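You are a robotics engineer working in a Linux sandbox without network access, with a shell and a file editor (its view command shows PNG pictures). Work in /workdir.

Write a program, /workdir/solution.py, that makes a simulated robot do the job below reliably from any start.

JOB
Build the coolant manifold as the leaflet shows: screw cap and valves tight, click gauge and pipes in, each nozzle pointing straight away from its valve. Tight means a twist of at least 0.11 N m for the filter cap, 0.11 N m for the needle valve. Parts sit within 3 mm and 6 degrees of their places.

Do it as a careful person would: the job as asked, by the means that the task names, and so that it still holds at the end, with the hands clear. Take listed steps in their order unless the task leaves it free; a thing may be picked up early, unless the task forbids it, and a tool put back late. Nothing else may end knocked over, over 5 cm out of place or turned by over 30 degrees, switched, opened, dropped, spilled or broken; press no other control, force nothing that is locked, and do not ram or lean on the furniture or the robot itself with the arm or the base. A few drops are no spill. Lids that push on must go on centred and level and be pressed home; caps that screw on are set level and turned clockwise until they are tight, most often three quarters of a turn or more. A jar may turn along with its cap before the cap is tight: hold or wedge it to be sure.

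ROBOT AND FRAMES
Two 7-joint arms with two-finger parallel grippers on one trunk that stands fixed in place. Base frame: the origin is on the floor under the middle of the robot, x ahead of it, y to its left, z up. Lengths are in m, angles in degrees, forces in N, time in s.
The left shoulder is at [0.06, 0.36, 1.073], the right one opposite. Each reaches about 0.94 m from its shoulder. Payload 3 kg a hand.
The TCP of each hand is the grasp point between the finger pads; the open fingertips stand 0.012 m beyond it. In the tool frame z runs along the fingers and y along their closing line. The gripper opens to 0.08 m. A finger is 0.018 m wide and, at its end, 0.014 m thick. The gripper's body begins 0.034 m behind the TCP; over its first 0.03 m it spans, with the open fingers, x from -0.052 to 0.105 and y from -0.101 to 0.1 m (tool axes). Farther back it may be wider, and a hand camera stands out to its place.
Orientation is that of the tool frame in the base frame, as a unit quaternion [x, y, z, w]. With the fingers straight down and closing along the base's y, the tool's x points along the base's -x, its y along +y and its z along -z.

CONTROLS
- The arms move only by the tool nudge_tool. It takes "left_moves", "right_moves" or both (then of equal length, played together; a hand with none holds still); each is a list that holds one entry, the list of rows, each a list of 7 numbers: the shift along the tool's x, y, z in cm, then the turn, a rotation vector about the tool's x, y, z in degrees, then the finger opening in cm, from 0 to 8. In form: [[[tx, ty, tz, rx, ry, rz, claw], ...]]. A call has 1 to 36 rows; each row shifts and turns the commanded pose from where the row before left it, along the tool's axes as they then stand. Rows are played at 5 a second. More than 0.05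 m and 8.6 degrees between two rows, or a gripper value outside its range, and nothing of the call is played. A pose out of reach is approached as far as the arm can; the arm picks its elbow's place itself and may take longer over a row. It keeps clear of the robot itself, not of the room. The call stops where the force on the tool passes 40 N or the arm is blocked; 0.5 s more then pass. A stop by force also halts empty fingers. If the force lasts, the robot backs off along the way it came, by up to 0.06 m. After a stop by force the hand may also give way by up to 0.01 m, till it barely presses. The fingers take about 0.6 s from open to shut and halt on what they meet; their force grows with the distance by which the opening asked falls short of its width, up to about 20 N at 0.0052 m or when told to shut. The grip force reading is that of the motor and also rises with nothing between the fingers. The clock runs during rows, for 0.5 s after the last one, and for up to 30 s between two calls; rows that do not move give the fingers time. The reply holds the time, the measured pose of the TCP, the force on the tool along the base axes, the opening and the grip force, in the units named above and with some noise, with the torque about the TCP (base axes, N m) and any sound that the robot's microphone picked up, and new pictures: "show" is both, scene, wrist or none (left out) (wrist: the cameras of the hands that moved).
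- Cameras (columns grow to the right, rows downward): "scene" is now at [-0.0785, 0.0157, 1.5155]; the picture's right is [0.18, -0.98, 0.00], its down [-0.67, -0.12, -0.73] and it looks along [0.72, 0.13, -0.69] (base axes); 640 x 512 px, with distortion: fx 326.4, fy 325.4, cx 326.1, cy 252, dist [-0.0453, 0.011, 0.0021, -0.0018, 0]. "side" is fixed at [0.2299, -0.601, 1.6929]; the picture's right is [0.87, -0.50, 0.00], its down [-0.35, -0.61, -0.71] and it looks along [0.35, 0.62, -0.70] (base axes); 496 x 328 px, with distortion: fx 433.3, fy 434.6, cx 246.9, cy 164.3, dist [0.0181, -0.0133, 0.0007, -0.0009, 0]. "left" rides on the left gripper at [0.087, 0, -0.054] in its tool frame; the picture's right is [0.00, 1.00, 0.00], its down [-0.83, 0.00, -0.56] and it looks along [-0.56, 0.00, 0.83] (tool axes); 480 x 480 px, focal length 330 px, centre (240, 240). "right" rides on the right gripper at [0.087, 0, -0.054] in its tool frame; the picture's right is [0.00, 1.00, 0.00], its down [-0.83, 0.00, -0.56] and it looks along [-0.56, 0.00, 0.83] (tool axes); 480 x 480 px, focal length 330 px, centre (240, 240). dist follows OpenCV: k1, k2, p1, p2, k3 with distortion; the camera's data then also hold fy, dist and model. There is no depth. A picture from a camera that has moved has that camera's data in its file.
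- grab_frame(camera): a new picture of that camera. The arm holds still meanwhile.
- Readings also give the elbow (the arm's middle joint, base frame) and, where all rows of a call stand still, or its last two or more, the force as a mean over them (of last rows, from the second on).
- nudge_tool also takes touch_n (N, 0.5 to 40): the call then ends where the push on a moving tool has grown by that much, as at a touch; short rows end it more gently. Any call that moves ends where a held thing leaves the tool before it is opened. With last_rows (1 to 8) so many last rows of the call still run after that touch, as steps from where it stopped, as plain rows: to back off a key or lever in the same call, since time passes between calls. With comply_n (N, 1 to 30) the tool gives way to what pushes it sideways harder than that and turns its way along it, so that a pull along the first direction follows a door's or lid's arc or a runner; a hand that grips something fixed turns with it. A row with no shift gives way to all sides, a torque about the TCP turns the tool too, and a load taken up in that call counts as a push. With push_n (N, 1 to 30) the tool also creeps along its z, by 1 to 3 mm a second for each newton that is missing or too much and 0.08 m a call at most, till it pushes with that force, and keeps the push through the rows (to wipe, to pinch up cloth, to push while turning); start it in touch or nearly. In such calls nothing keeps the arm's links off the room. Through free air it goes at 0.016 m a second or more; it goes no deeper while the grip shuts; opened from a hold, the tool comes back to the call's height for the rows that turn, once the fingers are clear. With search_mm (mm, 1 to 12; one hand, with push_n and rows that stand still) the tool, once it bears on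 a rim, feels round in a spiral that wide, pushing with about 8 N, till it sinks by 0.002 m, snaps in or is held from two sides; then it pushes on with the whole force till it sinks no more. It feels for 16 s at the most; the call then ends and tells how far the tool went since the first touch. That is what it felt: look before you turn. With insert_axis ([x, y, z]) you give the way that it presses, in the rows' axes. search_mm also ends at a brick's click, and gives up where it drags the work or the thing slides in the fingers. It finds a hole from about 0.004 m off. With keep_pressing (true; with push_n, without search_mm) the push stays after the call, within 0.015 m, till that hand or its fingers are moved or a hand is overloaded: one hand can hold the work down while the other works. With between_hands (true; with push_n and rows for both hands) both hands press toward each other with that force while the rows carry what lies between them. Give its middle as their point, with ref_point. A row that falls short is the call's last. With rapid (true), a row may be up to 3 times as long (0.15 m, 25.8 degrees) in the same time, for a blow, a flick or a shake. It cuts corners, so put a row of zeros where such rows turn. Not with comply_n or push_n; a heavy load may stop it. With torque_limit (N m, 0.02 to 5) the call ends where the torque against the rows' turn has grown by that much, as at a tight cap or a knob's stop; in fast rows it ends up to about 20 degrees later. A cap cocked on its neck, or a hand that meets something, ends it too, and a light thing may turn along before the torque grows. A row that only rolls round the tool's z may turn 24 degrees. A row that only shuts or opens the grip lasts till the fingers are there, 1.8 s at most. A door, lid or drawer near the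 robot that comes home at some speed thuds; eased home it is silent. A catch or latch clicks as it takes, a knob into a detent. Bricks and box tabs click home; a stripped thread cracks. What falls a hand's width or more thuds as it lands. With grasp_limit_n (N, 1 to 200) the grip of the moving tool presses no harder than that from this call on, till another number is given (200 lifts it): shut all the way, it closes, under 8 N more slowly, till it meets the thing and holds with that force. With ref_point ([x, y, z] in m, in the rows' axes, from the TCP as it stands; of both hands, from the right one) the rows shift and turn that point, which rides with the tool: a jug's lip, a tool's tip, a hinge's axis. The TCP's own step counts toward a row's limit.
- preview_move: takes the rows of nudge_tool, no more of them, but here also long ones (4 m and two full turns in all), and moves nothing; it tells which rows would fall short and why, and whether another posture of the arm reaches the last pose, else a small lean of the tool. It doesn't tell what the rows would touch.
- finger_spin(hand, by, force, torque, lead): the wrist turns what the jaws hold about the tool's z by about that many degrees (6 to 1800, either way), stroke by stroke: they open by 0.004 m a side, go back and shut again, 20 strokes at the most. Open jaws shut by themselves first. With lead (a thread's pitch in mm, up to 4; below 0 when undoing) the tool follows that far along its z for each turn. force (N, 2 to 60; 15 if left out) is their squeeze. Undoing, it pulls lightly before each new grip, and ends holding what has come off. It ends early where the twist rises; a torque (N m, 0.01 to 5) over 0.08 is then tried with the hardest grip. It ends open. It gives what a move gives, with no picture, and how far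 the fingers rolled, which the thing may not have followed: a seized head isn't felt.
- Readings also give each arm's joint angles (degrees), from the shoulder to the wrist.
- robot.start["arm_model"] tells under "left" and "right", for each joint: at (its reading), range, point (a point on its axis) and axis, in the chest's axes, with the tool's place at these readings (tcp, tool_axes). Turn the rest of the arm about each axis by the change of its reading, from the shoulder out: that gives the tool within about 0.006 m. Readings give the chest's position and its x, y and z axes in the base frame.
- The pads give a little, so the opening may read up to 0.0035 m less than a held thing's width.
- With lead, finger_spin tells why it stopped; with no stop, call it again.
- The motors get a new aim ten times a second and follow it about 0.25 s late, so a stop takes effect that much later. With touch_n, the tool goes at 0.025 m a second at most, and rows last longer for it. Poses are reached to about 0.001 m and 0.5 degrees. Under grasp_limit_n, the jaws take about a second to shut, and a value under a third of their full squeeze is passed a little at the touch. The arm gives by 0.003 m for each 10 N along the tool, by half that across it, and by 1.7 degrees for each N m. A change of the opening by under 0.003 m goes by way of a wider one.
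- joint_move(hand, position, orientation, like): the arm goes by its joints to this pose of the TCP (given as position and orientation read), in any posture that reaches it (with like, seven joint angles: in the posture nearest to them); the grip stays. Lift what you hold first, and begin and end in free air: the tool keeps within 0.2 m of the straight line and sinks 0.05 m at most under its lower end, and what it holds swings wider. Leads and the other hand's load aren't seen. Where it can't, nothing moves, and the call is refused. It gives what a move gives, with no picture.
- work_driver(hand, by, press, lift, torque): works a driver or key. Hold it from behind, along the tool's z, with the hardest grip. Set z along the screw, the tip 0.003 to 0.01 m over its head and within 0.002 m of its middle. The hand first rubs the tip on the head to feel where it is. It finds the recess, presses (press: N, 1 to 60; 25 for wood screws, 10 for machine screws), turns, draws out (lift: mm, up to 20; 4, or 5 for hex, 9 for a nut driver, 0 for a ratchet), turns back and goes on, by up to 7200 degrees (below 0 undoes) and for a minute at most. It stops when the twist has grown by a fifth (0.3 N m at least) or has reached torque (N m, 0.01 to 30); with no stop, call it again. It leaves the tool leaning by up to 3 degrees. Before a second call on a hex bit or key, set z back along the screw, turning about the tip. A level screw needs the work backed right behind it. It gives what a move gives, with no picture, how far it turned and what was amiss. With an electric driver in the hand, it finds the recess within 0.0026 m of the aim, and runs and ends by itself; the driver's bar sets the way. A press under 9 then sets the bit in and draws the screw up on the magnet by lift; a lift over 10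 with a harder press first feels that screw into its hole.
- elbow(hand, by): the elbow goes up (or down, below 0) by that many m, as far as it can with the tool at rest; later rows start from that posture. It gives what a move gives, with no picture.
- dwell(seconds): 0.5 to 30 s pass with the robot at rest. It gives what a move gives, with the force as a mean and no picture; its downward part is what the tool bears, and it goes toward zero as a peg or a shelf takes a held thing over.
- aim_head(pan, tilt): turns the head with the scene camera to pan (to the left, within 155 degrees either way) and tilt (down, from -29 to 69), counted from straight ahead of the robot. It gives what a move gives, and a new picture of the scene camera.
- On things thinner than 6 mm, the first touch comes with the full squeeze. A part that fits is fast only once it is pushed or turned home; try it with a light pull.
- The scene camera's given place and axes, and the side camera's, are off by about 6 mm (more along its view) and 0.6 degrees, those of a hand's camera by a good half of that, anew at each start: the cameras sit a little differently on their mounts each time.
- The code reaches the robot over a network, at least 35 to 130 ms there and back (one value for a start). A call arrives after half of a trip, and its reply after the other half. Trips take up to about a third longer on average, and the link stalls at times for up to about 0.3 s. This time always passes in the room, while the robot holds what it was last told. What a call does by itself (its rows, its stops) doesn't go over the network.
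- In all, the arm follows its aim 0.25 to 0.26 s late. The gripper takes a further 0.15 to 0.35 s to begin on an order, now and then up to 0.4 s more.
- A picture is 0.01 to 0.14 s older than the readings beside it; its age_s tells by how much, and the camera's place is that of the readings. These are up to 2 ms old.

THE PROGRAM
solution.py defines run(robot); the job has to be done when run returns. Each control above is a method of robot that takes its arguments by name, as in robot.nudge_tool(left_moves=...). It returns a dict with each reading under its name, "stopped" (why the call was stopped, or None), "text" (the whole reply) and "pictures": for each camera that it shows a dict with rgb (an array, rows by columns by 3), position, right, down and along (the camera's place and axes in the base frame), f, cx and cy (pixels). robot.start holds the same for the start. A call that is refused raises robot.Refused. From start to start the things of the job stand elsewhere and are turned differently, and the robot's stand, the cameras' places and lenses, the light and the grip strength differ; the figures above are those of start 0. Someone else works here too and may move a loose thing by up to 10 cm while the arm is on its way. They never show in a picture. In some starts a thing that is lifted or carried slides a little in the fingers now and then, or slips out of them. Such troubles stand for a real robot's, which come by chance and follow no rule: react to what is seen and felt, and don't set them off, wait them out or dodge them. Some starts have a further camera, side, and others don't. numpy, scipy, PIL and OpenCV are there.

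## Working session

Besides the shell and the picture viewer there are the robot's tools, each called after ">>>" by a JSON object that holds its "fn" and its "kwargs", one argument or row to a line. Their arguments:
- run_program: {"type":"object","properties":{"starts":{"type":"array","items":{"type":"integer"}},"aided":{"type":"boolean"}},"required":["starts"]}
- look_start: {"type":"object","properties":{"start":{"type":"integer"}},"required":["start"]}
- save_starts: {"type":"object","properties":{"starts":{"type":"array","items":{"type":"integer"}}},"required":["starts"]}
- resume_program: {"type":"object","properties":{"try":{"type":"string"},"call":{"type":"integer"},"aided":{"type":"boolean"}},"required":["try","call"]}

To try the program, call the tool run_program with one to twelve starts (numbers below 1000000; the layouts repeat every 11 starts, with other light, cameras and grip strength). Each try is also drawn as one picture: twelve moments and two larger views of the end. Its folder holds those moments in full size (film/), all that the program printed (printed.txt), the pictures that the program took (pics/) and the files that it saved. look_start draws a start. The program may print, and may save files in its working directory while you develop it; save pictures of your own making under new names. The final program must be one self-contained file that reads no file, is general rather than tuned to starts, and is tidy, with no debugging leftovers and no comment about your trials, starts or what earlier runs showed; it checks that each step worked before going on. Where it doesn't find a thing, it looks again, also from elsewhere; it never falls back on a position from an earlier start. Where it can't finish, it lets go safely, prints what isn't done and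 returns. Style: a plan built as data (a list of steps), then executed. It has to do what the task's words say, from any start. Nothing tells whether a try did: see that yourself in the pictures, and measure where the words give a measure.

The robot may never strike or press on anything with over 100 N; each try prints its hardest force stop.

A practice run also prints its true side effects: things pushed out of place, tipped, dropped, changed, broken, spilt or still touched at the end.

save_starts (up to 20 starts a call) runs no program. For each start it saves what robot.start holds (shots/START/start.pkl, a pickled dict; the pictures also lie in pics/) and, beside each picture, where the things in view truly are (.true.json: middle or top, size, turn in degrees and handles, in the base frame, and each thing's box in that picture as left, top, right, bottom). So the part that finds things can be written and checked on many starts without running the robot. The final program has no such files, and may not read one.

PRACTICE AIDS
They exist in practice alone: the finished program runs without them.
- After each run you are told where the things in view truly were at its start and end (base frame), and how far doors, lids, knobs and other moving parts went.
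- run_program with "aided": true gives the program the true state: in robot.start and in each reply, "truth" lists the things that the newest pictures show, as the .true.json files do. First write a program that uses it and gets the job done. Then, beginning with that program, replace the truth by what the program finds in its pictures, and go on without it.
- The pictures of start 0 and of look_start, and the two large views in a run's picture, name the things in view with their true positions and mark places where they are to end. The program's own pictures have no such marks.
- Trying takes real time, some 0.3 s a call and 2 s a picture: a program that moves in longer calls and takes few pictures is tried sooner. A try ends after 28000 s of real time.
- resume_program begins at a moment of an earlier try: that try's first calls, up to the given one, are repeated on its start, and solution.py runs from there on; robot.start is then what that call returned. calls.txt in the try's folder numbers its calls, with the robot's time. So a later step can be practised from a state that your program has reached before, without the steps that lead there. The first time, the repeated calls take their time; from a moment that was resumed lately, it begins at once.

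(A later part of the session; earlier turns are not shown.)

```bash
cd /workdir && sed -n 1,290p src/30_bench.py
```

```text
# ---------------------------------------------------------------- what is where, and where a hand can go

HAND = np.array([[(-12, -101, -42), (12, 101, -34)], [(-21, -102, -64), (21, 102, -42)],
                 [(-34, -104, -115), (34, 104, -64)], [(-55, -55, -260), (55, 55, -115)],
                 [(-53, -18, -86), (-20, 18, -44)], [(68, -24, -92), (110, 24, -47)]]) * MM
MOVE_COST, RISE_COST = 3.0, 50.0
BLOCK_LIFT, PART_LIFT, PART_MARGIN = 10 * MM, 22 * MM, 12 * MM
MOST_LEAN = 86.0
PLUMB = np.array([[0, 0, 0], [0, 0, 1.0]])

# frame: the thing's frame on the tool once the pads have shut.
# sure: the grasp tells how the part is turned about its axis, so that the part can be made fast from it.
Grasp = namedtuple("Grasp", "cost arm tool frame width opening sure")
# frame: the held thing's frame on the tool. shape, quality: what the camera saw of it when it was taken.
Held = namedtuple("Held", "arm thing frame width sure shape quality", defaults=(None,) * 4)


def box_gap(frames, box, points):
    """For each frame, the least distance between points and a box that rides in it."""
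    if not len(points):
        return np.full(len(frames), np.inf)
    into, points = np.float32(inverse(frames)), np.float32(points)
    middle, half = np.float32(box.mean(-2)).reshape(-1, 3), np.float32(np.ptp(box, axis=-2) / 2).reshape(-1, 3)
    gaps = []
    for chunk in np.array_split(into, 1 + len(into) * len(points) // 100000):
        local = chunk[:, :3, :3] @ points.T + chunk[:, :3, 3:]
        gaps.append(np.min([(np.maximum(abs(local - m[:, None]) - h[:, None], 0) ** 2).sum(1).min(1, initial=9)
                            for m, h in zip(middle, half)], 0))
    return np.sqrt(np.concatenate(gaps))


def box_lift(frames, box, points, margin):
    """For each frame, how far it has to rise for its boxes to pass over the points with a margin."""
    into, points = np.float32(inverse(frames)), np.float32(points)
    local = into[:, :3, :3] @ points.T + into[:, :3, 3:]
    up = np.where(abs(into[:, :3, 2:3]) < 1e-4, np.float32(1e-4), into[:, :3, 2:3])
    lifts = []
    for low, high in np.float32(np.sort(box.reshape(-1, 2, 3), 1) + [[-margin], [margin]]):
        near, far = (local - low[:, None]) / up, (local - high[:, None]) / up
        enter, leave = np.minimum(near, far).max(1), np.maximum(near, far).min(1)
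        lifts.append(np.where(enter < leave, leave, -1).max(1, initial=-1))
    return np.max(lifts, 0)


def lowest(frames, box):
    """For each frame, the height of the lowest corner of its boxes above the table."""
    up = frames[:, 2, :3]
    middle, half = box.mean(-2).reshape(-1, 3), np.ptp(box, axis=-2).reshape(-1, 3) / 2
    return (up @ middle.T - abs(up) @ half.T).min(1) + frames[:, 2, 3] - TABLE_Z


def hand_boxes(opening):
    finger = np.array([[(-9.5, 0, -12), (9.5, 15, 12.3)], [(-11, 2, -34), (11, 27, -12)]]) * MM + LEFT * opening / 2
    return np.vstack([HAND, finger, finger * [1, -1, 1]])


def hand_gap(tools, opening, points, arm=None):
    """For each tool pose, the room between points and the hand, with the wrist if the arm is given."""
    if len(tools) and len(points):
        middle = tools[:, :3, 3].mean(0)
        points = points[np.linalg.norm(points - middle, axis=1) < 0.33 + np.linalg.norm(tools[:, :3, 3] - middle, axis=1).max()]
    gap = box_gap(tools, hand_boxes(opening), points)
    if arm:
        back, z = tools[:, :3, 3] - 0.207 * tools[:, :3, 2], tools[:, :3, 2]
        inward = arm.model.shoulder + 0.15 * UP - back
        wrist = back + 0.088 * unit(inward - z * np.sum(inward * z, 1, keepdims=True))
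        gap = np.minimum(gap, np.minimum(box_gap(pose(wrist), np.zeros((2, 3)), points), wrist[:, 2] - TABLE_Z) - 0.06)
    return gap


def clearance(arm, tools, opening, points, held=None, level=0.0):
    """Likewise with what the hand holds, and with the table up to a level."""
    gap = np.minimum(hand_gap(tools, opening, points, arm), lowest(tools, hand_boxes(opening)) - level)
    if held:
        frames, box = tools @ held.frame, held.thing.kind.box
        gap = np.minimum(gap, np.minimum(box_gap(frames, box, points), lowest(frames, box) - level))
    return gap


def lean_of(tools):
    return angle_between(tools[..., :3, 2], -UP)


def pad_axes(tool):
    """Level along the pads, across them, and up."""
    return np.column_stack([unit(np.cross(tool[:3, 1], UP)), tool[:3, 1], UP])


def between_pads(frame, kind):
    """A standing part's frame on the tool once the pads have centred it and squared it up."""
    z = unit(frame[:3, 2] * [1, 0, 1])
    x = frame[:3, 0] * [1, not kind.bent, 1]
    x = unit(x - z * (x @ z))
    axes = np.column_stack([x, np.cross(z, x), z])
    touch = UP * inverse(frame)[2, 3]
    return pose(carry(frame, touch) * [1, 0, 1] - axes @ touch, axes)


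def axes_across(line, on_ends):
    """Tool axes from above with the pads on both sides of a line, or on its two ends."""
    if on_ends:
        closing = unit(line * [1, 1, 0]) * np.array([[1], [-1]])[:2 * (abs(line[2]) < 0.5)]
    else:
        closing = turn(line, np.arange(0, 360, 12.0)) @ unit(np.cross(line, UP + 1e-6 * AHEAD))
        closing = closing[abs(closing[:, 2]) < 0.45]
    index, lean = combinations(range(len(closing)), (0, -10, 10, -20, 20, -27, 27, -35, 35, -45, 45, -55, 55))
    y = closing[index.astype(int)]
    z = (turn(y, lean) @ unit(y * y[:, 2:] - UP)[..., None])[..., 0]
    return np.stack([np.cross(y, z), y, z], -1)


def raising_hold(kind):
    """The frame on the tool of a part that was taken off the bare table for standing it up."""
    rest = next(rest for rest, _ in kind.rests if abs(rest[2, 2]) < 0.5)
    tool = pose(carry(rest, kind.holds[0][0]), hand_axes(heading(-rest[:3, 2]), 20 if kind.bent else 27))
    return inverse(shifted(tool, UP * max(0.0, 1.3 * MM - lowest(tool[None], hand_boxes(kind.width))[0]))) @ rest


class Thing:
    """A thing on the table. step is the step whose hole it sits in, sunk how much of its foot is hidden."""

    def __init__(self, kind, frame=None, sunk=0.0):
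        self.kind, self.frame, self.sunk, self.step, self.fast = kind, frame, sunk, None, False

    @property
    def upright(self):
        return angle_between(self.frame[:3, 2], UP) < 12

    @property
    def middle(self):
        return carry(self.frame, self.kind.box.mean(0))


class Bench:
    """What the robot knows of the table, and the plans that follow from it. Nothing here moves."""

    def __init__(self, arms, table, leaflet):
        self.arms, self.table = arms, table
        self.leaflet = np.vstack([leaflet + height * UP for height in np.arange(0.01, 0.32, 0.025)])
        self.block = Thing(BLOCK)
        self.holders = []
        self.unknown = TALL.box[1, 2] + 0.01
        self.parts = [Thing(step.part) for step in PLAN]

    def mounted(self):
        return [part for part in self.parts if part.step]

    def set_block(self, frame):
        for part in self.mounted():
            part.frame = frame @ inverse(self.block.frame) @ part.frame
        self.block.frame = frame

    def block_shape(self, without=None):
        """The block as it looks by now."""
        parts = [part for part in self.mounted() if part is not without]
        shape = sum((marks for hole, marks in HOLES.items() if all(p.step.hole != hole for p in self.mounted())), BLOCK.shape)
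        for part in parts:
            shape += part.kind.shape.above(part.sunk).placed(inverse(self.block.frame) @ part.frame)
        return shape

    def obstacles(self, *without):
        things = [thing for thing in [self.block] + self.holders + self.parts
                  if thing.frame is not None and thing not in without]
        return np.vstack([self.leaflet] + [carry(thing.frame, thing.kind.points) for thing in things])

    def table_margin(self, points):
        return np.min(np.array(TABLE_SIZE) / 2 - abs(carry(inverse(self.table), points.reshape(-1, 3))[:, :2]), 1).reshape(points.shape[:-1])

    def block_margin(self, frames):
        return self.table_margin(carry(frames, np.column_stack(combinations((-115, 115), (-32, 32), [0])) * MM)).min(1)

    def floor(self, place, reach):
        """The height above the table of the highest flat top within reach of a place."""
        return max([plate.kind.size[2] for plate in [self.block] + self.holders
                    if np.all(abs(carry(inverse(plate.frame), place)[:2]) < plate.kind.size[:2] / 2 + reach)], default=0.0)

    def is_free(self, place, without):
        """Whether a place is over the table, not behind the leaflet's foot, and not taken by a known thing."""
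        if len(self.leaflet) and cv2.pointPolygonTest(cv2.convexHull(np.float32(self.leaflet[:, :2])), tuple(place[:2]), False) > 0:
            return False
        taken = np.vstack([self.obstacles(self.block, *self.holders, *without), carry(self.block.frame, BLOCK.fittings)])
        return (self.table_margin(place) > -0.01 and place[2] > TABLE_Z + self.floor(place, -2 * MM)
                and np.linalg.norm(taken - place, axis=1).min() > 8 * MM)

    def route(self, arm, start, goal, opening, points, held=None, highest=0.3):
        """The lowest clear way between two poses, or None. With the block it rather goes round things than over."""
        def room(tools):
            return clearance(arm, tools, opening, points, held)

        def clear(tools):
            off = tools[:, None] - ends
            away = np.linalg.norm(off[..., :2, 3], axis=-1) + 0.05 * np.linalg.norm(off[..., :3, 0], axis=-1)
            return np.all(room(tools) >= np.minimum((at_ends + 0.1 * away).min(1), 8 * MM if with_block else 20 * MM))

        ends, with_block = np.stack([start, goal]), held and held.thing is self.block
        at_ends = 0.8 * room(ends)
        way = arm.between(start, goal, 0.02)
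        half = way[len(way) // 2]
        detours = [[], [pose(half[:3, 3], hand_axes(split_axes(half)[1]))]]
        if with_block:
            aside = toward(heading(goal[:3, 3] - start[:3, 3]) + 90)
            detours += [[pose(half[:3, 3] + far * aside, frame[:3, :3])]
                        for far in (0, 0.05, -0.05, 0.11, -0.11) for frame in (start, goal, half)]
        for rise in (0, 0.02, 0.04, 0.06, 0.09, 0.12, 0.16, 0.22, 0.3):
            level = min(start[2, 3], goal[2, 3]) + rise
            for detour in detours if rise <= highest else ():
                way = [raised(point, level) for point in (start, *detour, goal)]
                if any(self.table_margin(point[:3, 3]) < 0.06 for point in detour) and held:
                    continue
                tools = np.concatenate([arm.between(a, b, 0.015) for a, b in zip(way, way[1:])])
                if clear(tools[::4]) and clear(tools) and np.isfinite(arm.model.strain([*tools[1::2], *way[1:]], 2.0)).all():
                    return way[int(level <= start[2, 3]):] + [goal] * int(level > goal[2, 3])
        return None

    def low_route(self, arm, start, goal, points, held):
        """A way on which a held part stays low and off the table's edge, so that a slip does little harm; or None."""
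        hand, box = hand_boxes(held.width), held.thing.kind.box
        points = points[np.argsort(-points[:, 2])]
        tops = points[np.unique((points[:, :2] / (6 * MM)).round(), axis=0, return_index=True)[1]]

        def leg(a, b):
            tools = arm.between(a, b, 0.015)
            parts, near = tools @ held.frame, tops[box_gap(pose(tops), PLUMB, tools[::3, :3, 3] * [1, 1, 0] + UP) < 0.25]
            lift = np.max([box_lift(tools, hand, near, PART_MARGIN), box_lift(parts, box, near, PART_MARGIN),
                           PART_LIFT - lowest(parts, box), PART_MARGIN - lowest(tools, hand)], 0)
            return shifted(tools, lift[:, None] * UP)

        asides = [np.zeros(3), *0.07 * toward(np.arange(0, 360, 45.0))]
        outs = [(shifted(start, aside), leg(start, shifted(start, aside))) for aside in asides]
        backs = [(shifted(goal, aside), leg(shifted(goal, aside), goal)) for aside in asides]
        ways, first = [], leg(start, start)
        for (out, leaving), (back, coming) in itertools.product(outs, backs):
            way = np.concatenate([first, leaving, leg(out, back), coming])
            index = np.arange(len(way))
            ramps = way[:, 2, 3] - 0.015 * np.maximum(0, abs(index - index[:, None]) - 1)
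            way[:, 2, 3] = np.max([ramps.max(1), start[2, 3] - 0.015 * index, goal[2, 3] - 0.015 * index[::-1]], 0)
            parts = way @ held.frame
            risk = lowest(parts, box) + 0.03 + 0.2 * ramp(self.table_margin(parts[:, :3, 3]), 0.07, 0.0)
            ways.append((risk.sum() + 10 * risk.max(), way))
        for _, way in sorted(ways, key=lambda entry: entry[0])[:12]:
            if np.isfinite(arm.model.strain(way, 2.0)).all() and hand_gap(way, held.width, points, arm).min() > 5 * MM:
                return [*way, goal]
        return None

    def rate(self, arm, tools, opening, points, rise, gap_needed=2.5 * MM):
        """The cost of poses that the hand comes down to from above; infinite where it can't."""
        cost = np.where(lowest(tools, hand_boxes(opening)) > 1 * MM, arm.model.strain(tools) + arm.doubt(tools), np.inf)
        for height in (0, rise / 3, rise * 2 / 3, rise):
            live = np.flatnonzero(np.isfinite(cost))
            gap = hand_gap(shifted(tools[live], height * UP), opening, points, arm)
            cost[live] += np.where(gap > gap_needed, (0.6 if height else 2.0) * ramp(gap, 10 * MM, 0) ** 2, np.inf)
        live = np.flatnonzero(np.isfinite(cost))
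        cost[live] += 0.3 * arm.model.strain(shifted(tools[live], rise * UP))
        return cost

    def viewpoints(self, arm, target, distance, count, held, off_plumb=32.0, facing=None, unlike=None):
        """Poses from which the hand's camera sees a target, as different as is comfortable."""
        bearing = float(arm.model.bearing(target))
        yaw, lean, span = combinations(bearing + np.arange(-180, 180, 15), (-25, -12, 0, 12, 25, 40), (1, 1.3, 1.7))
        camera = pose(axes=hand_axes(yaw, lean, bearing)) @ CAMERA_MOUNT
        aim = unit(camera[:, :3, 2] - 0.08 * camera[:, :3, 1])
        tools = pose(target - aim * distance * span[:, None] - camera[:, :3, 3], hand_axes(yaw, lean, bearing))
        cost = arm.model.strain(tools) + ((angle_between(aim, -UP) - off_plumb) / 20) ** 2 + (lean / 40) ** 2 + 4 * (span - 1)
        cost += 0 if facing is None else (wrap(yaw - facing) / 40) ** 2
        cost += 0.2 * (wrap(yaw - split_axes(arm.tool)[1]) / 180) ** 2
        live = np.flatnonzero(np.isfinite(cost))
        points = self.obstacles(held.thing) if held else self.obstacles()
        cost[live[clearance(arm, tools[live], OPEN, points, held, self.unknown) < 0.025]] = np.inf
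        chosen = []
        for _ in range(count):
            if unlike is not None:
                cost += 6 * ramp(angle_between(aim, unlike), 48, 0) ** 2
            if np.isfinite(cost.min()):
                chosen.append((cost.min(), tools[cost.argmin()]))
                unlike = aim[cost.argmin()]
                cost[cost.argmin()] = np.inf
        return chosen

    def above_floor(self, tools, opening, grip):
        """Tool poses raised until the fingers clear what a part lies on."""
        floor = self.floor(grip, 10 * MM)
        floor = floor + 1.2 * MM if 0 < floor < grip[2] - TABLE_Z else 0.0
        return shifted(tools, UP * np.maximum(0, floor + 1.3 * MM - lowest(tools, hand_boxes(opening)))[:, None])

    def holds(self, part, points, spare):
        """Sets of tool axes for a part, each with its cost, point, width, and the part's frame as the pads shut.

        A pipe that stands in a hole turns there, so it can be taken askew.
        """
        kind, frame = part.kind, part.frame
```

```bash
cd /workdir && sed -n 290,540p src/30_bench.py
```

```text
        kind, frame = part.kind, part.frame
        if not part.upright:
            for rank, (point, axis, width) in enumerate(kind.holds[:None if spare else 1]):
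                axes = axes_across(frame[:3, 2 if axis is None else axis], axis is None)
                yield axes, min(rank, 1) + (axis is None) + (axes[:, 2, 1] / 0.3) ** 2, point, width, frame
        elif kind.bent:
            spout = np.array([[0, kind.box[0, 1], kind.box[1, 2] - 12 * MM], kind.box[1] + 0.06 * UP])
            for twist in (0, -12, 12, -24, 24, -36, 36, -50, 50):
                turned = frame @ pose(axes=turn(UP, np.linspace(0, twist, 6)))
                if not twist or box_gap(turned, spout, points).min() > 5 * MM:
                    axes = hand_axes(*combinations(heading(turned[-1, :3, 0]) + np.array([0, 180]), np.arange(-50, 51, 5)))
                    yield axes, abs(twist) / 40 + 0.5 * (axes[:, :, 0] @ turned[-1, :3, 0] > 0), kind.grip, kind.width, turned[-1]
        else:
            leans = (0, -10, 10, -20, 20, -30, 30, -40, 40, -48, 48)
            yield hand_axes(*combinations(heading(frame[:3, 0]) + np.arange(0, 360, 15), leans)), 0.0, kind.grip, kind.width, frame

    def grasps(self, part, without=(), spare=False):
        """The ways to take a part where it is, the best first; with spare, also the makeshift ones."""
        kind, frame = part.kind, part.frame
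        points, own = self.obstacles(part, *without), carry(frame, kind.points)
        holds, found = list(self.holds(part, points, spare)), []
        for play, tight in ((7 * MM, 0.0), (4 * MM, 1.0), (2 * MM, 2.5)):
            for axes, extra, point, width, taken in holds:
                grip = carry(taken, point)
                opening = width + 2 * MM + 2 * play + 26 * MM * math.tan(math.radians(angle_between(taken[:3, 0], frame[:3, 0])))
                tools = self.above_floor(pose(grip - 4 * MM * axes[:, :, 2], axes), opening, grip)
                tilt = angle_between(-axes[:, :, 2], frame[:3, 2])
                base = tight + extra + (np.minimum(tilt, 90) / 40) ** 2 + (lean_of(tools) / 60) ** 2 + 0.5 * (tilt > 5)
                fine = (hand_gap(tools, opening, own) > 1.5 * MM) & (abs(carry(inverse(tools), grip)).max(1, initial=0) < 10.5 * MM)
                if kind.bent and not part.upright:
                    fine &= hand_gap(tools, width + 4 * MM, own) > 0.5 * MM
                tools, base = tools[fine], base[fine]
                for arm in self.arms:
                    for cost, tool in zip(base + self.rate(arm, tools, opening, points, 0.045, min(2.5 * MM, play / 2)), tools):
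                        if np.isfinite(cost):
                            in_hand = between_pads(inverse(tool) @ taken, kind) if part.upright else inverse(tool) @ taken
                            found.append(Grasp(cost, arm, tool, in_hand, width, opening, part.upright))
            if found and min(grasp.cost for grasp in found) < (2.5 if part.upright else 5.0) + tight:
                break
        return sorted(found, key=lambda grasp: grasp.cost)

    def put_costs(self, arm, part, in_hand, width, frames):
        """The costs of bringing a held part to each of the frames."""
        tools = frames @ inverse(in_hand)
        cost = self.rate(arm, tools, width + 7 * MM, self.obstacles(part), 0.05, 1.5 * MM)
        return np.where(lean_of(tools) < MOST_LEAN, cost + 1.5 * ramp(lean_of(tools), 55, MOST_LEAN) ** 2, np.inf)

    def seat_frames(self, step, any_facing=False):
        step = stopover(step) if any_facing else step
        facings = np.arange(0, 360, 15.0) if step.facing is None or any_facing else np.array([step.facing], float)
        return self.block.frame @ seat(step, step.home, facings)

    def transfer(self, part, grasps, frames):
        """The best grasp that also lets the part down at one of the frames: (cost, grasp), or None."""
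        groups = {}
        for grasp in grasps:
            tools = frames @ inverse(grasp.frame)
            if np.any((lean_of(tools) < MOST_LEAN) & (lowest(tools, hand_boxes(grasp.width)) > 1 * MM)):
                group = groups.setdefault((grasp.arm, grasp.width), {})
                if len(group) * len(frames) < 400:
                    group.setdefault(tuple(grasp.frame[:3, 2 * (len(frames) > 1):].ravel().round(2)), grasp)
        plans = []
        for (arm, width), group in groups.items():
            own = list(group.values())
            in_hands = np.repeat([grasp.frame for grasp in own], len(frames), 0)
            cost = self.put_costs(arm, part, in_hands, width, np.tile(frames, (len(own), 1, 1)))
            plans += [(grasp.cost + best, grasp) for grasp, best in zip(own, cost.reshape(len(own), -1).min(1)) if np.isfinite(best)]
        return min(plans, key=lambda plan: plan[0], default=None)

    def bare_places(self, part, step, arms):
        """A few places on the table with room round them, from which the arms get to the step's hole; the best first."""
        points = self.obstacles(part)
        spots = Patch(self.table, np.array(TABLE_SIZE) / 2 - 0.08, 0.03).places.reshape(-1, 3)
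        room = box_gap(pose(spots), PLUMB, points) - part.kind.box[1, 2] / 2
        tall = box_gap(pose(spots), PLUMB, points[points[:, 2] > TABLE_Z + 0.05])
        hole = carry(self.block.frame, seat(step, 0)[:3, 3])
        cost = np.min([reach_cost(arm, spots) + np.minimum(reach_cost(arm, hole), 5) for arm in arms], 0)
        cost += np.where(room > 0.025, 2 * ramp(room, 0.08, 0.02) + 2 * ramp(tall, 0.2, 0.1), np.inf)
        cost += 4 * np.linalg.norm(spots - part.middle, axis=1) + 2 * ramp(self.table_margin(spots), 0.16, 0.06)
        for _ in range(6):
            if np.isfinite(cost.min()):
                spot = spots[cost.argmin()]
                cost[np.linalg.norm(spots - spot, axis=1) < 0.07] = np.inf
                yield spot

    def standing_frames(self, part, step):
        """For each bare place, the frames of a part that stands just above it."""
        for spot in () if part.kind.bent else self.bare_places(part, step, self.arms):
            yield pose(spot + 2 * MM * UP, turn(UP, np.arange(0, 360, 15.0)))

    def raising_arms(self, part, step):
        """The arms that could stand a part up if it lay well."""
        return [arm for arm in self.arms if not part.kind.bent or np.isfinite(
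            self.put_costs(arm, part, raising_hold(part.kind), part.kind.width, self.seat_frames(step, True)).min())]

    def lying_frame(self, held, step):
        """Where to lay a held part, as flat as its hold allows and turned so that it can be raised from there; or None."""
        kind, points = held.thing.kind, self.obstacles(held.thing)
        lean, aside = combinations(np.arange(-49, 36, 7), (-24, -12, 0, 12, 24))
        tools = pose(axes=hand_axes(0 * lean, lean) @ turn(AHEAD, aside))
        body = carry(tools @ held.frame, kind.points)
        bottom = np.minimum(body[..., 2].min(1), lowest(tools, hand_boxes(held.width + 12 * MM)) + TABLE_Z - 0.5 * MM)
        fall = body[..., 2].mean(1) - bottom + 0.03 * abs((tools @ held.frame)[:, 2, 2]) + 0.1 * MM * np.hypot(lean, aside)
        flat = shifted(tools @ held.frame, np.c_[-body.mean(1)[:, :2], 2 * MM - bottom])[np.argsort(fall)[:5]]
        turned = (pose(axes=turn(UP, np.arange(0, 360, 15.0))) @ flat[:, None]).reshape(-1, 4, 4)
        arms, plans = self.raising_arms(held.thing, step) or self.arms, []
        for rank, spot in enumerate(self.bare_places(held.thing, step, arms)):
            frames = shifted(turned, spot)
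            onward = pose(carry(frames, kind.holds[0][0]) * [1, 1, 0] + (TABLE_Z + 0.03) * UP, hand_axes(heading(-frames[:, :3, 2]), 24))
            cost = self.put_costs(held.arm, held.thing, held.frame, held.width + 5 * MM, frames)
            cost += np.repeat(np.sort(fall)[:5], 24) / (5 * MM) + 0.5 * rank
            cost += np.min([self.rate(arm, onward, kind.width + 0.016, points, 0.045).clip(max=9) for arm in arms], 0)
            plans.append((cost.min(), frames[cost.argmin()]))
        cost, frame = min(plans, key=lambda plan: plan[0], default=(np.inf, None))
        return frame if np.isfinite(cost) else None

    def block_costs(self, frames, steps):
        """For frames of the block: the cost of each of the steps to come, infinite where it can't be done."""
        loose = [part for part in self.parts if not part.step and part.frame is not None]
        points = self.obstacles(self.block, *self.mounted())
        tall = points[points[:, 2] > TABLE_Z + 0.07]
        costs, takers = [], {}
        for index, step in enumerate(steps):
            holes = carry(frames, seat(step, 0)[:3, 3])
            part = [part for part in loose if part.kind is step.part][sum(s.part is step.part for s in steps[:index]):][:1]
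            gone = [other for other in loose if other.kind in [s.part for s in steps[:index]] and other.kind.bent]
            gone += [self.block, *self.mounted()]
            grasps = self.grasps(part[0], gone) if part else []
            if step.part.bent and not (grasps and grasps[0].sure):
                grasps = [Grasp(0.0, arm, None, raising_hold(step.part), None, None, False) for arm in self.arms]
            if step.part.bent:
                cost = np.full(len(frames), np.inf)
                live = np.flatnonzero(np.isfinite(np.sum(costs, 0))) if costs else np.arange(len(frames))
                others = np.vstack([carry(seat(s, s.home), s.part.points) for s in PLAN[:PLAN.index(step)]] + [BLOCK.points])
                grasps = list({(grasp.arm, *grasp.frame.ravel().round(2)): grasp for grasp in grasps[::-1]}.values())
                grasps.sort(key=lambda grasp: grasp.cost)
                seats = [seat(step, step.home)] if grasps[0].sure else seat(stopover(step), step.rest + 6, np.arange(0, 360, 30.0))
                tools = np.array([frame @ inverse(grasp.frame) for grasp in grasps for frame in seats])
                fits = (hand_gap(tools, step.part.width + 7 * MM, others) > 3 * MM) & (lean_of(tools) < MOST_LEAN)
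                for which in np.flatnonzero(fits & (lowest(shifted(tools, TABLE_Z * UP), HAND) > 0))[:6 if grasps[0].sure else None]:
                    there, grasp = frames[live] @ tools[which], grasps[which // len(seats)]
                    arm = grasp.arm
                    own = arm.model.strain(there)
                    fine = np.isfinite(own)
                    own[fine] += arm.model.strain(shifted(there[fine], 0.05 * UP))
                    own[fine] += np.where(hand_gap(there[fine], 0.02, tall[::3], arm) > 0.025, 0, np.inf)
                    cost[live] = np.minimum(cost[live], 0.6 * own + grasp.cost - grasps[0].cost)
            else:
                cost = np.min([reach_cost(arm, holes) + min([5.0 if grasps else 0.0] + [g.cost - grasps[0].cost for g in grasps if g.arm is arm])
                               for arm in self.arms], 0)
                room = box_gap(pose(holes), PLUMB, tall[::3])
                cost += np.where(room > 0.115, ramp(room, 0.15, 0.115), np.inf)
            beside = carry(frames, seat(step, 0)[:3, 3] - 0.05 * LEFT * step.part.bent)
            costs.append(cost + (0.3 + 0.5 * step.part.bent) * ramp(self.table_margin(beside), 0.12, 0.03))
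        return np.array(costs).T

    def block_goals(self, steps, clear_of=None):
        """Free places for the block, the best first: (frame, the number of steps that it serves, cost).

        Its own place is among them, and comes cheaper by the trouble of a move.
        """
        spots = Patch(self.table @ pose(-0.15 * AHEAD), (0.15, 0.55), 0.025).places.reshape(-1, 3)
        spots = spots[np.isfinite(np.min([reach_cost(arm, spots) for arm in self.arms], 0))]
        index, yaw = combinations(np.arange(len(spots)), heading(self.table[:3, 0]) + np.arange(0, 360, 15))
        frames = pose(spots[index.astype(int)], turn(UP, yaw))
        edge = self.block_margin(frames)
        frames, edge = frames[edge > 0.012], edge[edge > 0.012]
        points = self.obstacles(self.block, *self.mounted()) * [1, 1, 0] + TABLE_Z * UP
        room = box_gap(frames, BLOCK.box, np.unique((points * 2).round(2) / 2, axis=0))
        trouble = (MOVE_COST + 7 * ramp(room, 0.05, 0.01) ** 2 + 4 * ramp(edge, 0.06, 0.005) ** 2
                   + 4 * np.linalg.norm(frames[:, :3, 3] - self.block.frame[:3, 3], axis=1)
                   + angle_between(frames[:, :3, 0], self.block.frame[:3, 0]) / 180)
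        frames = np.concatenate([self.block.frame[None], frames[room > 0.016]])
        left = np.arange(len(steps))[::-1]
        total = np.cumsum(self.block_costs(frames, steps), 1) + (left > 0) * (MOVE_COST + 2 + 0.6 * left)
        total += np.append(0, trouble[room > 0.016])[:, None]
        if clear_of:
            total += 30 * ramp(box_gap(frames, BLOCK.box, carry(clear_of.frame, clear_of.kind.points)), 0.12, 0.02)[:, None]
        order = [i for i in np.argsort(total.min(1)) if np.isfinite(total[i].min())]
        return [(frames[i] if i else self.block.frame, total[i].argmin() + 1, total[i].min()) for i in order]

    def block_grasps(self, frame, spots, tilts=(0,), costs=None):
        """Grasps across the block at a frame: the tool poses on the block, and each arm's costs added to those given."""
        x, z, yaw, lean, tilt = combinations(spots, (19, 27), (0, 180), (0, -12, 12, -22, 22, -32, 32, -42, 42), tilts)
        tools = pose(np.c_[x, 0 * x, z] * MM, turn(AHEAD, tilt) @ hand_axes(yaw, lean))
        points = np.vstack([self.obstacles(self.block, *self.mounted())]
                           + [carry(frame @ inverse(self.block.frame) @ p.frame, p.kind.points) for p in self.mounted()]
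                           + [carry(frame, BLOCK.points)])
        base = (lean / 40) ** 2 + (tilt / 8) ** 2 + (z - 19) / 20 + abs(x - BLOCK_BALANCE) / (40 if len(tilts) > 1 else 6)
        costs = base + (np.zeros((len(self.arms), 1)) if costs is None else costs)
        for arm, cost in zip(self.arms, costs):
            live = np.isfinite(cost)
            cost[live] += self.rate(arm, frame @ tools[live], OPEN, points, 0.06)
        return tools, costs

    def plan_carry(self, goals, clear_of=None):
        """How to lift the block to one of the goals: (grasp, the tool's pose there, steps served), or None."""
        spots = BLOCK_BALANCE + np.array([0, 7, 12] if self.mounted() else [0])
        tools, here = self.block_grasps(self.block.frame, spots)
        points = self.obstacles(self.block, *self.mounted(), clear_of)
        best, plan, routed = np.inf, None, [self.block.frame]
        for frame, served, cost in goals[:250]:
            if len(routed) > 40 or cost + np.min(here) >= best - 0.3:
                break
            if any(np.abs(frame - other)[:3].dot([0.1, 0.1, 0, 1]).max() < 0.04 for other in routed):
                continue
            costs = cost + self.block_grasps(frame, spots, costs=here)[1]
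            routed += [frame] * int(costs.min() < best)
            for arm, own in zip(self.arms, costs):
                if own.min() < best:
                    tool = tools[own.argmin()]
                    start, goal = (shifted(place @ tool, BLOCK_LIFT * UP) for place in (self.block.frame, frame))
                    held = Held(arm, self.block, inverse(tool))
                    way = self.route(arm, start, goal, BLOCK.size[1], points, held, min(0.3, (best - own.min()) / RISE_COST))
                    if way:
                        best = own.min() + RISE_COST * (max(point[2, 3] for point in way) - goal[2, 3])
                        plan = Grasp(best, arm, self.block.frame @ tool, held.frame, BLOCK.size[1], OPEN, True), frame @ tool, served
        return plan

    def plan_pull(self):
        """How to draw a block that is too far for lifting nearer: (grasp, the tool's pose then), or None."""
        tools, costs = self.block_grasps(self.block.frame, np.arange(-100, 101, 20), (0, -8, 8, -14, 14))
        points = self.obstacles(self.block, *self.mounted())
        best = (0.01, None)
        for arm, cost in zip(self.arms, costs):
            for index, aside in itertools.product(np.argsort(cost)[:min(8, np.isfinite(cost).sum())], (0, -25, 25, -50, 50)):
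                tool = self.block.frame @ tools[index]
                shifts = toward(arm.model.bearing(self.block.frame[:3, 3]) + 180 + aside) * np.arange(0, 0.091, 0.01)[:, None]
                frames, hands = shifted(self.block.frame, shifts), shifted(tool, shifts)
                room = box_gap(frames, BLOCK.box, points)
                clear = (room > min(0.015, room[0] - 1 * MM)) & (hand_gap(hands, 0.07, points, arm) > 4 * MM)
                clear &= np.isfinite(arm.model.strain(hands)) & (self.block_margin(frames) > 0.04)
                last = max(0, np.cumprod(clear).sum() - 1)
                gain = np.linalg.norm(shifts[last]) * math.cos(math.radians(aside)) / (1 + cost[index] / 10)
                if gain > best[0]:
                    best = (gain, (Grasp(cost[index], arm, tool, inverse(tools[index]), BLOCK.size[1], OPEN, False), hands[last]))
        return best[1]


def reach_cost(arm, places):
    """The cost of working at places with the fingers straight down."""
    distance = np.linalg.norm((places - arm.model.shoulder)[..., :2], axis=-1)
    return np.where((distance > 0.36) & (distance < 0.765), 1.5 * ramp(distance, 0.68, 0.765) ** 2 + ramp(distance, 0.5, 0.36), np.inf)
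```

```bash
cd /workdir && cat src/40_scout.py
```

```text
# ---------------------------------------------------------------- moving about and looking

GOOD_FIT = 0.42


class Scout:
    """Takes the hands about the table, and keeps the bench's picture of it true."""

    def __init__(self, robot):
        self.robot = robot
        self.arms = [Arm(robot, side) for side in ("left", "right")]
        self.pan = float(robot.start["head pan, tilt"][0])
        self.tilts = itertools.cycle((40, 44, 36))
        self.bench = None
        self.busy = None
        self.held = None
        self.sightings = {arm: [] for arm in self.arms}

    def park(self, arm):
        side = 1 if arm.side == "left" else -1
        bearing = self.pan + 55 * side
        if arm is self.busy:
            self.travel(arm, arm.aloft(arm.tool, 0.62))
        arm.swing_to(pose((arm.model.shoulder + 0.60 * toward(bearing)) * [1, 1, 0] + 1.12 * UP, hand_axes(bearing - 45 * side)))
        self.busy = None

    def go(self, arm, goal):
        """Takes a hand, and what it holds, to a pose, with the elbow up. The other hand makes room."""
        if self.busy is not arm:
            if self.busy:
                self.park(self.busy)
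            self.busy = arm
            arm.swing_to(arm.aloft(goal, 0.62))
        for last in (False, True):
            if arm.twist(goal) > 90:
                log("twisted", arm.joints.round())
                self.travel(arm, arm.aloft(goal, 0.52))
                arm.swing_to(arm.aloft(goal, 0.62))
            try:
                self.travel(arm, goal)
                if arm.twist(goal) <= 90:
                    break
            except Setback as trouble:
                if last or "out of reach" not in str(trouble):
                    raise
                arm.raise_elbow()
        if arm.twist(goal) > 20:
            log("elbow", arm.joints.round(), arm.reply["t"])
            arm.raise_elbow()

    def travel(self, arm, goal, without=()):
        """Goes by a clear way; where none shows, by one high above everything."""
        points = self.bench.obstacles(*without, self.held and self.held.thing)
        with_part = self.held and self.held.thing is not self.bench.block
        way = (with_part and self.bench.low_route(arm, arm.tool, goal, points, self.held)
               or self.bench.route(arm, arm.tool, goal, max(arm.width, arm.opening), points, self.held))
        log("go", arm.side, goal, way and [int(w[2, 3] * 1000) for w in way[::1 + len(way) // 8]], way and len(way))
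        arm.move(*(way or [raised(arm.tool, 0.96), arm.aloft(goal, 0.55), raised(goal, 0.96), goal]), step=0.02 if self.held else 0.035)
        log("   go joints", *arm.joints.round().astype(int), "|", *arm.model.solve(arm.tool[None])[0][0].round().astype(int))

    def look_at(self, target, distance, count=1, arm=None, **wishes):
        """Pictures of a place from different sides, by the given hand or the one that has it easiest."""
        arms = [self.held.arm] if self.held else [arm] if arm else [a for a in self.arms if self.sightings[a]] or self.arms
        options = [(self.bench.viewpoints(arm, target, distance, count, self.held, **wishes), arm) for arm in arms]
        poses, arm = min(options, key=lambda o: sum(cost - 50 for cost, _ in o[0]) + 0.7 * (o[1] is not self.busy))
        views = []
        for _, tool in sorted(poses, key=lambda p: arm.model.roll(split_axes(p[1])[1], target)):
            if not self.held:
                arm.opening = OPEN
            try:
                self.go(arm, tool)
            except Setback as trouble:
                if "out of reach" not in str(trouble):
                    raise
            views.append(arm.look())
            if self.held:
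                self.see_held(views[-1])
        return views

    def see_held(self, view):
        """Measures whether the held part has slid between the pads, and notes what it hides."""
        held, tool = self.held, view.tool
        start, pivot = tool @ held.frame, inverse(held.frame)[:3, 3]
        axes = pad_axes(tool)
        fits = [fit_shape(held.shape, shifted(start, -slide * MM * UP), [view], [0.1, 0.1, 2, 0, 0, 0], (2, 1, 0.7), axes, pivot)
                for slide in range(-3, 16, 3)]
        frame, quality = max(fits, key=lambda fit: fit[1] - 6 * np.linalg.norm((fit[0] - start)[:3, 3]))
        if quality < 0.7 * held.quality:
            tips = [tool @ pose(axes=turn(LEFT, tip)) @ inverse(tool) @ frame for tip in np.arange(-30, 31, 10.0)]
            fits = [fit_shape(held.shape, tip, [view], [4, 0.3, 4, 0, 6, 0], (6, 4, 2, 1, 0.7), axes, pivot) for tip in tips]
            frame, quality = max([(frame, quality + 0.1)] + fits, key=lambda fit: fit[1])
        log("held", quality, held.quality, ((frame - start)[:3, 3] @ axes / MM).round(1), angle_between(frame[:3, 2], start[:3, 2]))
        dump("held", held.arm, held.thing, held.frame, view)
        if quality > GOOD_FIT and np.linalg.norm((frame - start)[:3, 3]) > 1.2 * MM:
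            self.held = held._replace(frame=inverse(tool) @ frame)
        if held.thing.kind is GAUGE and held.sure:
            self.held = held._replace(frame=inverse(tool) @ read_dial(tool @ self.held.frame, [view]))
        view.load = held.thing.kind.shape.placed(tool @ self.held.frame)

    def see_foot(self, view):
        """How far the hand has to shift because the held pipe's foot hangs off its place."""
        start, axes = view.tool @ self.held.frame, pad_axes(view.tool)
        view.load = Shape()
        fits = [fit_shape(PIPE_FOOT, shifted(start, along * MM * axes[:, 0]), [view], [2, 2, 0, 0, 0, 0], (2, 1, 0.7), axes)
                for along in range(-6, 7, 2)]
        frame, quality = max(fits, key=lambda fit: fit[1] - 15 * np.linalg.norm((fit[0] - start)[:3, 3]))
        log("foot", quality, ((frame - start)[:3, 3] @ axes / MM).round(1))
        return (start - frame)[:3, 3] * [1, 1, 0] * (quality > 0.3)

    def sweep(self, aside=0.0, distance=0.40):
        """Pictures of all the front of the table."""
        facing = heading(self.bench.table[:3, 0]) + aside
        return [view for y in np.linspace(0.48, -0.48, 6) for view in self.look_at(
            carry(self.bench.table, [-0.13, y, 0.03]), distance, off_plumb=22.0, facing=facing)]

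    @property
    def front(self):
        return Patch(self.bench.table @ pose(-0.11 * AHEAD), (0.24, 0.6))

    def calibrate(self, arm, distance):
        """Works out from the block's holes how the hand's camera really sits."""
        bench = self.bench
        views = self.look_at(bench.block.middle, distance, 3, arm)
        seen = [sighting for sighting in (sight_block(bench.block_shape(), bench.block.frame, view) for view in views) if sighting]
        log("calibrate", arm.side, len(views), len(seen))
        if len(seen) > 1:
            mount, miss = fit_mount(self.sightings[arm] + [(bench.block.frame, seen)])
            if miss > 0.8:
                raise Setback("the pictures of the block don't agree")
            arm.mount = mount
            self.sightings[arm].append((bench.block.frame, seen))
        if len(views) > 1 and not (self.sightings[arm] and self.see_block(views)):
            raise Setback("the block is not where it was")

    def survey(self):
        """Finds the table and everything on it."""
        for arm in sorted(self.arms, key=lambda arm: arm is not self.busy):
            self.park(arm)
        scene = View(self.robot.aim_head(pan=self.pan, tilt=next(self.tilts))["pictures"]["scene"])
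        scene.load = self.arms[0].shape() + self.arms[1].shape()
        bench = self.bench = Bench(self.arms, *find_table(scene))
        views = self.sweep()
        if not self.spot_block(views, self.front):
            self.find_block()
        for arm in self.arms[::-1]:
            for _ in range(3):
                try:
                    self.calibrate(arm, 0.25)
                    break
                except Setback:
                    self.find_block()
        bench.arms = [arm for arm in self.arms if self.sightings[arm]]
        for aside in (50, -50, None):
            self.spot_holders(views, self.front)
            self.spot_parts([part for part in bench.parts if part.frame is None], views, self.front)
            if aside is None or (len(bench.holders) == 2 and all(part.frame is not None for part in bench.parts)):
                break
            views = self.sweep(aside, 0.34)
        bench.unknown = 0.045
        return True

    def see_block(self, views, least=GOOD_FIT, without=None):
        """Measures the block near where it was; tells whether it is there."""
        bench = self.bench
        shape = bench.block_shape(without)
        frame, quality = fit_shape(shape, bench.block.frame, views, [2, 2, 0, 0, 0, 0.7], (2, 1, 1))
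        if quality < 0.8:
            wide = fit_shape(shape, bench.block.frame, views, [10, 10, 0, 0, 0, 3], (8, 5, 3, 2, 1, 1))
            frame, quality = wide if wide[1] > quality + 0.03 else (frame, quality)
        if quality > least:
            frame = fit_shape(shape, frame, views, [1, 1, 0, 0, 0, 0.4], (1.5, 1, 0.7), flat=True)[0]
            log("block", quality, frame, bench.block.frame)
            bench.set_block(frame)
        else: log("noblock", quality)
        return quality > least

    def spot_block(self, views, patch):
        bench = self.bench
        known = bench.block.frame is not None
        found = find_plates(BLOCK, bench.block_shape() if known else sum(HOLES.values(), BLOCK.shape), views, patch)
        if found and found[0][1] > 0.5:
            bench.set_block(found[0][0])
            return True
        return False

    def find_block(self):
        """Looks for the block round where it was, then all over the table."""
        block = self.bench.block
        if block.frame is not None:
            views = self.look_at(block.middle, 0.32, 1, off_plumb=20.0)
            if self.see_block(views, 0.6) or self.spot_block(views, Patch(block.frame, (0.3, 0.3))):
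                return
        for aside in (40, -40):
            if self.spot_block(self.sweep(aside), self.front):
                return
        raise Setback("the block is not to be found")

    def spot_holders(self, views, patch, with_pipes=True):
        """Finds the two holders, and the pipes that stand in theirs."""
        bench = self.bench
        for plate in (VALVE_HOLDER, PIPE_HOLDER):
            found = [frame for frame, quality in find_plates(plate, plate.shape, views, patch)
                     if quality > 0.62 and np.linalg.norm(frame[:3, 3] - bench.block.frame[:3, 3]) > 0.06]
            if found:
                bench.holders = [holder for holder in bench.holders if holder.kind is not plate] + [Thing(plate, found[0])]
        pipes = [part for part in bench.parts if part.kind.bent and not part.step and (part.frame is None or part.sunk)]
        for holder in bench.holders:
            if holder.kind is PIPE_HOLDER and pipes and with_pipes:
                close = self.look_at(holder.middle + 0.05 * UP, 0.30, 2, off_plumb=45.0)
                for pipe, (frame, quality) in zip(pipes, find_pipes([pipe.kind for pipe in pipes], holder.frame, close)):
                    log(pipe.kind.name, quality, frame, pipe.frame)
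                    pipe.frame, pipe.sunk = (frame, 20 * MM) if quality > GOOD_FIT else (None, 0.0)

    def spot_parts(self, wanted, views, patch, propped=False):
        """Looks for parts in pictures, and gives those that are found their frames."""
        bench, wanted, hits = self.bench, list(wanted), []
        for kind in {part.kind: None for part in wanted}:
            hits += [(quality, frame, kind) for frame, quality in find_parts(kind, views, patch)]
            if propped:
                hits += [(quality - 0.12, frame, kind) for frame, quality in find_propped(kind, views, patch)]
        for quality, frame, kind in sorted(hits, key=lambda hit: -hit[0]):
            part = next((part for part in wanted if part.kind is kind), None)
            if part and quality > GOOD_FIT and bench.is_free(carry(frame, kind.points.mean(0)), wanted):
                log(kind.name, quality, frame, part.frame)
                part.frame = frame
                part.sunk = max(0.0, bench.floor(frame[:3, 3], 0.0) + TABLE_Z - frame[2, 3] - 1 * MM) * part.upright
                wanted.remove(part)
        return not wanted

    def see_part(self, part, views):
        """Measures a part near where it was; tells whether it is there."""
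        kind = part.kind
        if len(views) < 2:
            freedom = [5, 5, 0, 0, 0, 0 if part.upright and not kind.bent else 8]
        elif part.upright and not part.sunk:
            freedom = [5, 5, 0, 0, 0, 0]
        elif part.upright:
            freedom = [5, 5, 0.5, 0.5, 0.5, 8]
        else:
            freedom = [5, 5, 1.5, 3, 3, 8]
        frame, quality = fit_shape(kind.shape.above(part.sunk), part.frame, views, freedom, (6, 4, 2, 1, 1), pivot=kind.grip)
        log(kind.name, quality, frame, part.frame)
        if quality > GOOD_FIT:
            part.frame = read_dial(frame, views) if kind is GAUGE and part.upright else frame
        return quality > GOOD_FIT

    def find_part(self, part):
        """Looks for a part round where it was, then all over the table."""
        searches = [lambda aside=aside: (self.sweep(aside, 0.36), self.front) for aside in (0, 50, -50)]
        if part.frame is not None:
            place = part.middle * [1, 1, 0] + (TABLE_Z + 0.02) * UP
            searches.insert(0, lambda: (self.look_at(place, 0.28, 3, off_plumb=30.0), Patch(pose(place), (0.22, 0.22))))
        part.step, part.fast = None, False
        for search in searches:
            views, patch = search()
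            part.frame = None
            if not self.see_block(views) and any(view.sees(self.bench.block.middle) for view in views):
                self.spot_block(views, patch)
            self.spot_holders(views, patch, part.kind.bent)
            if part.frame is not None or self.spot_parts([part], views, patch, True):
                return
        raise Setback("the %s is not to be found" % part.kind.name)
```

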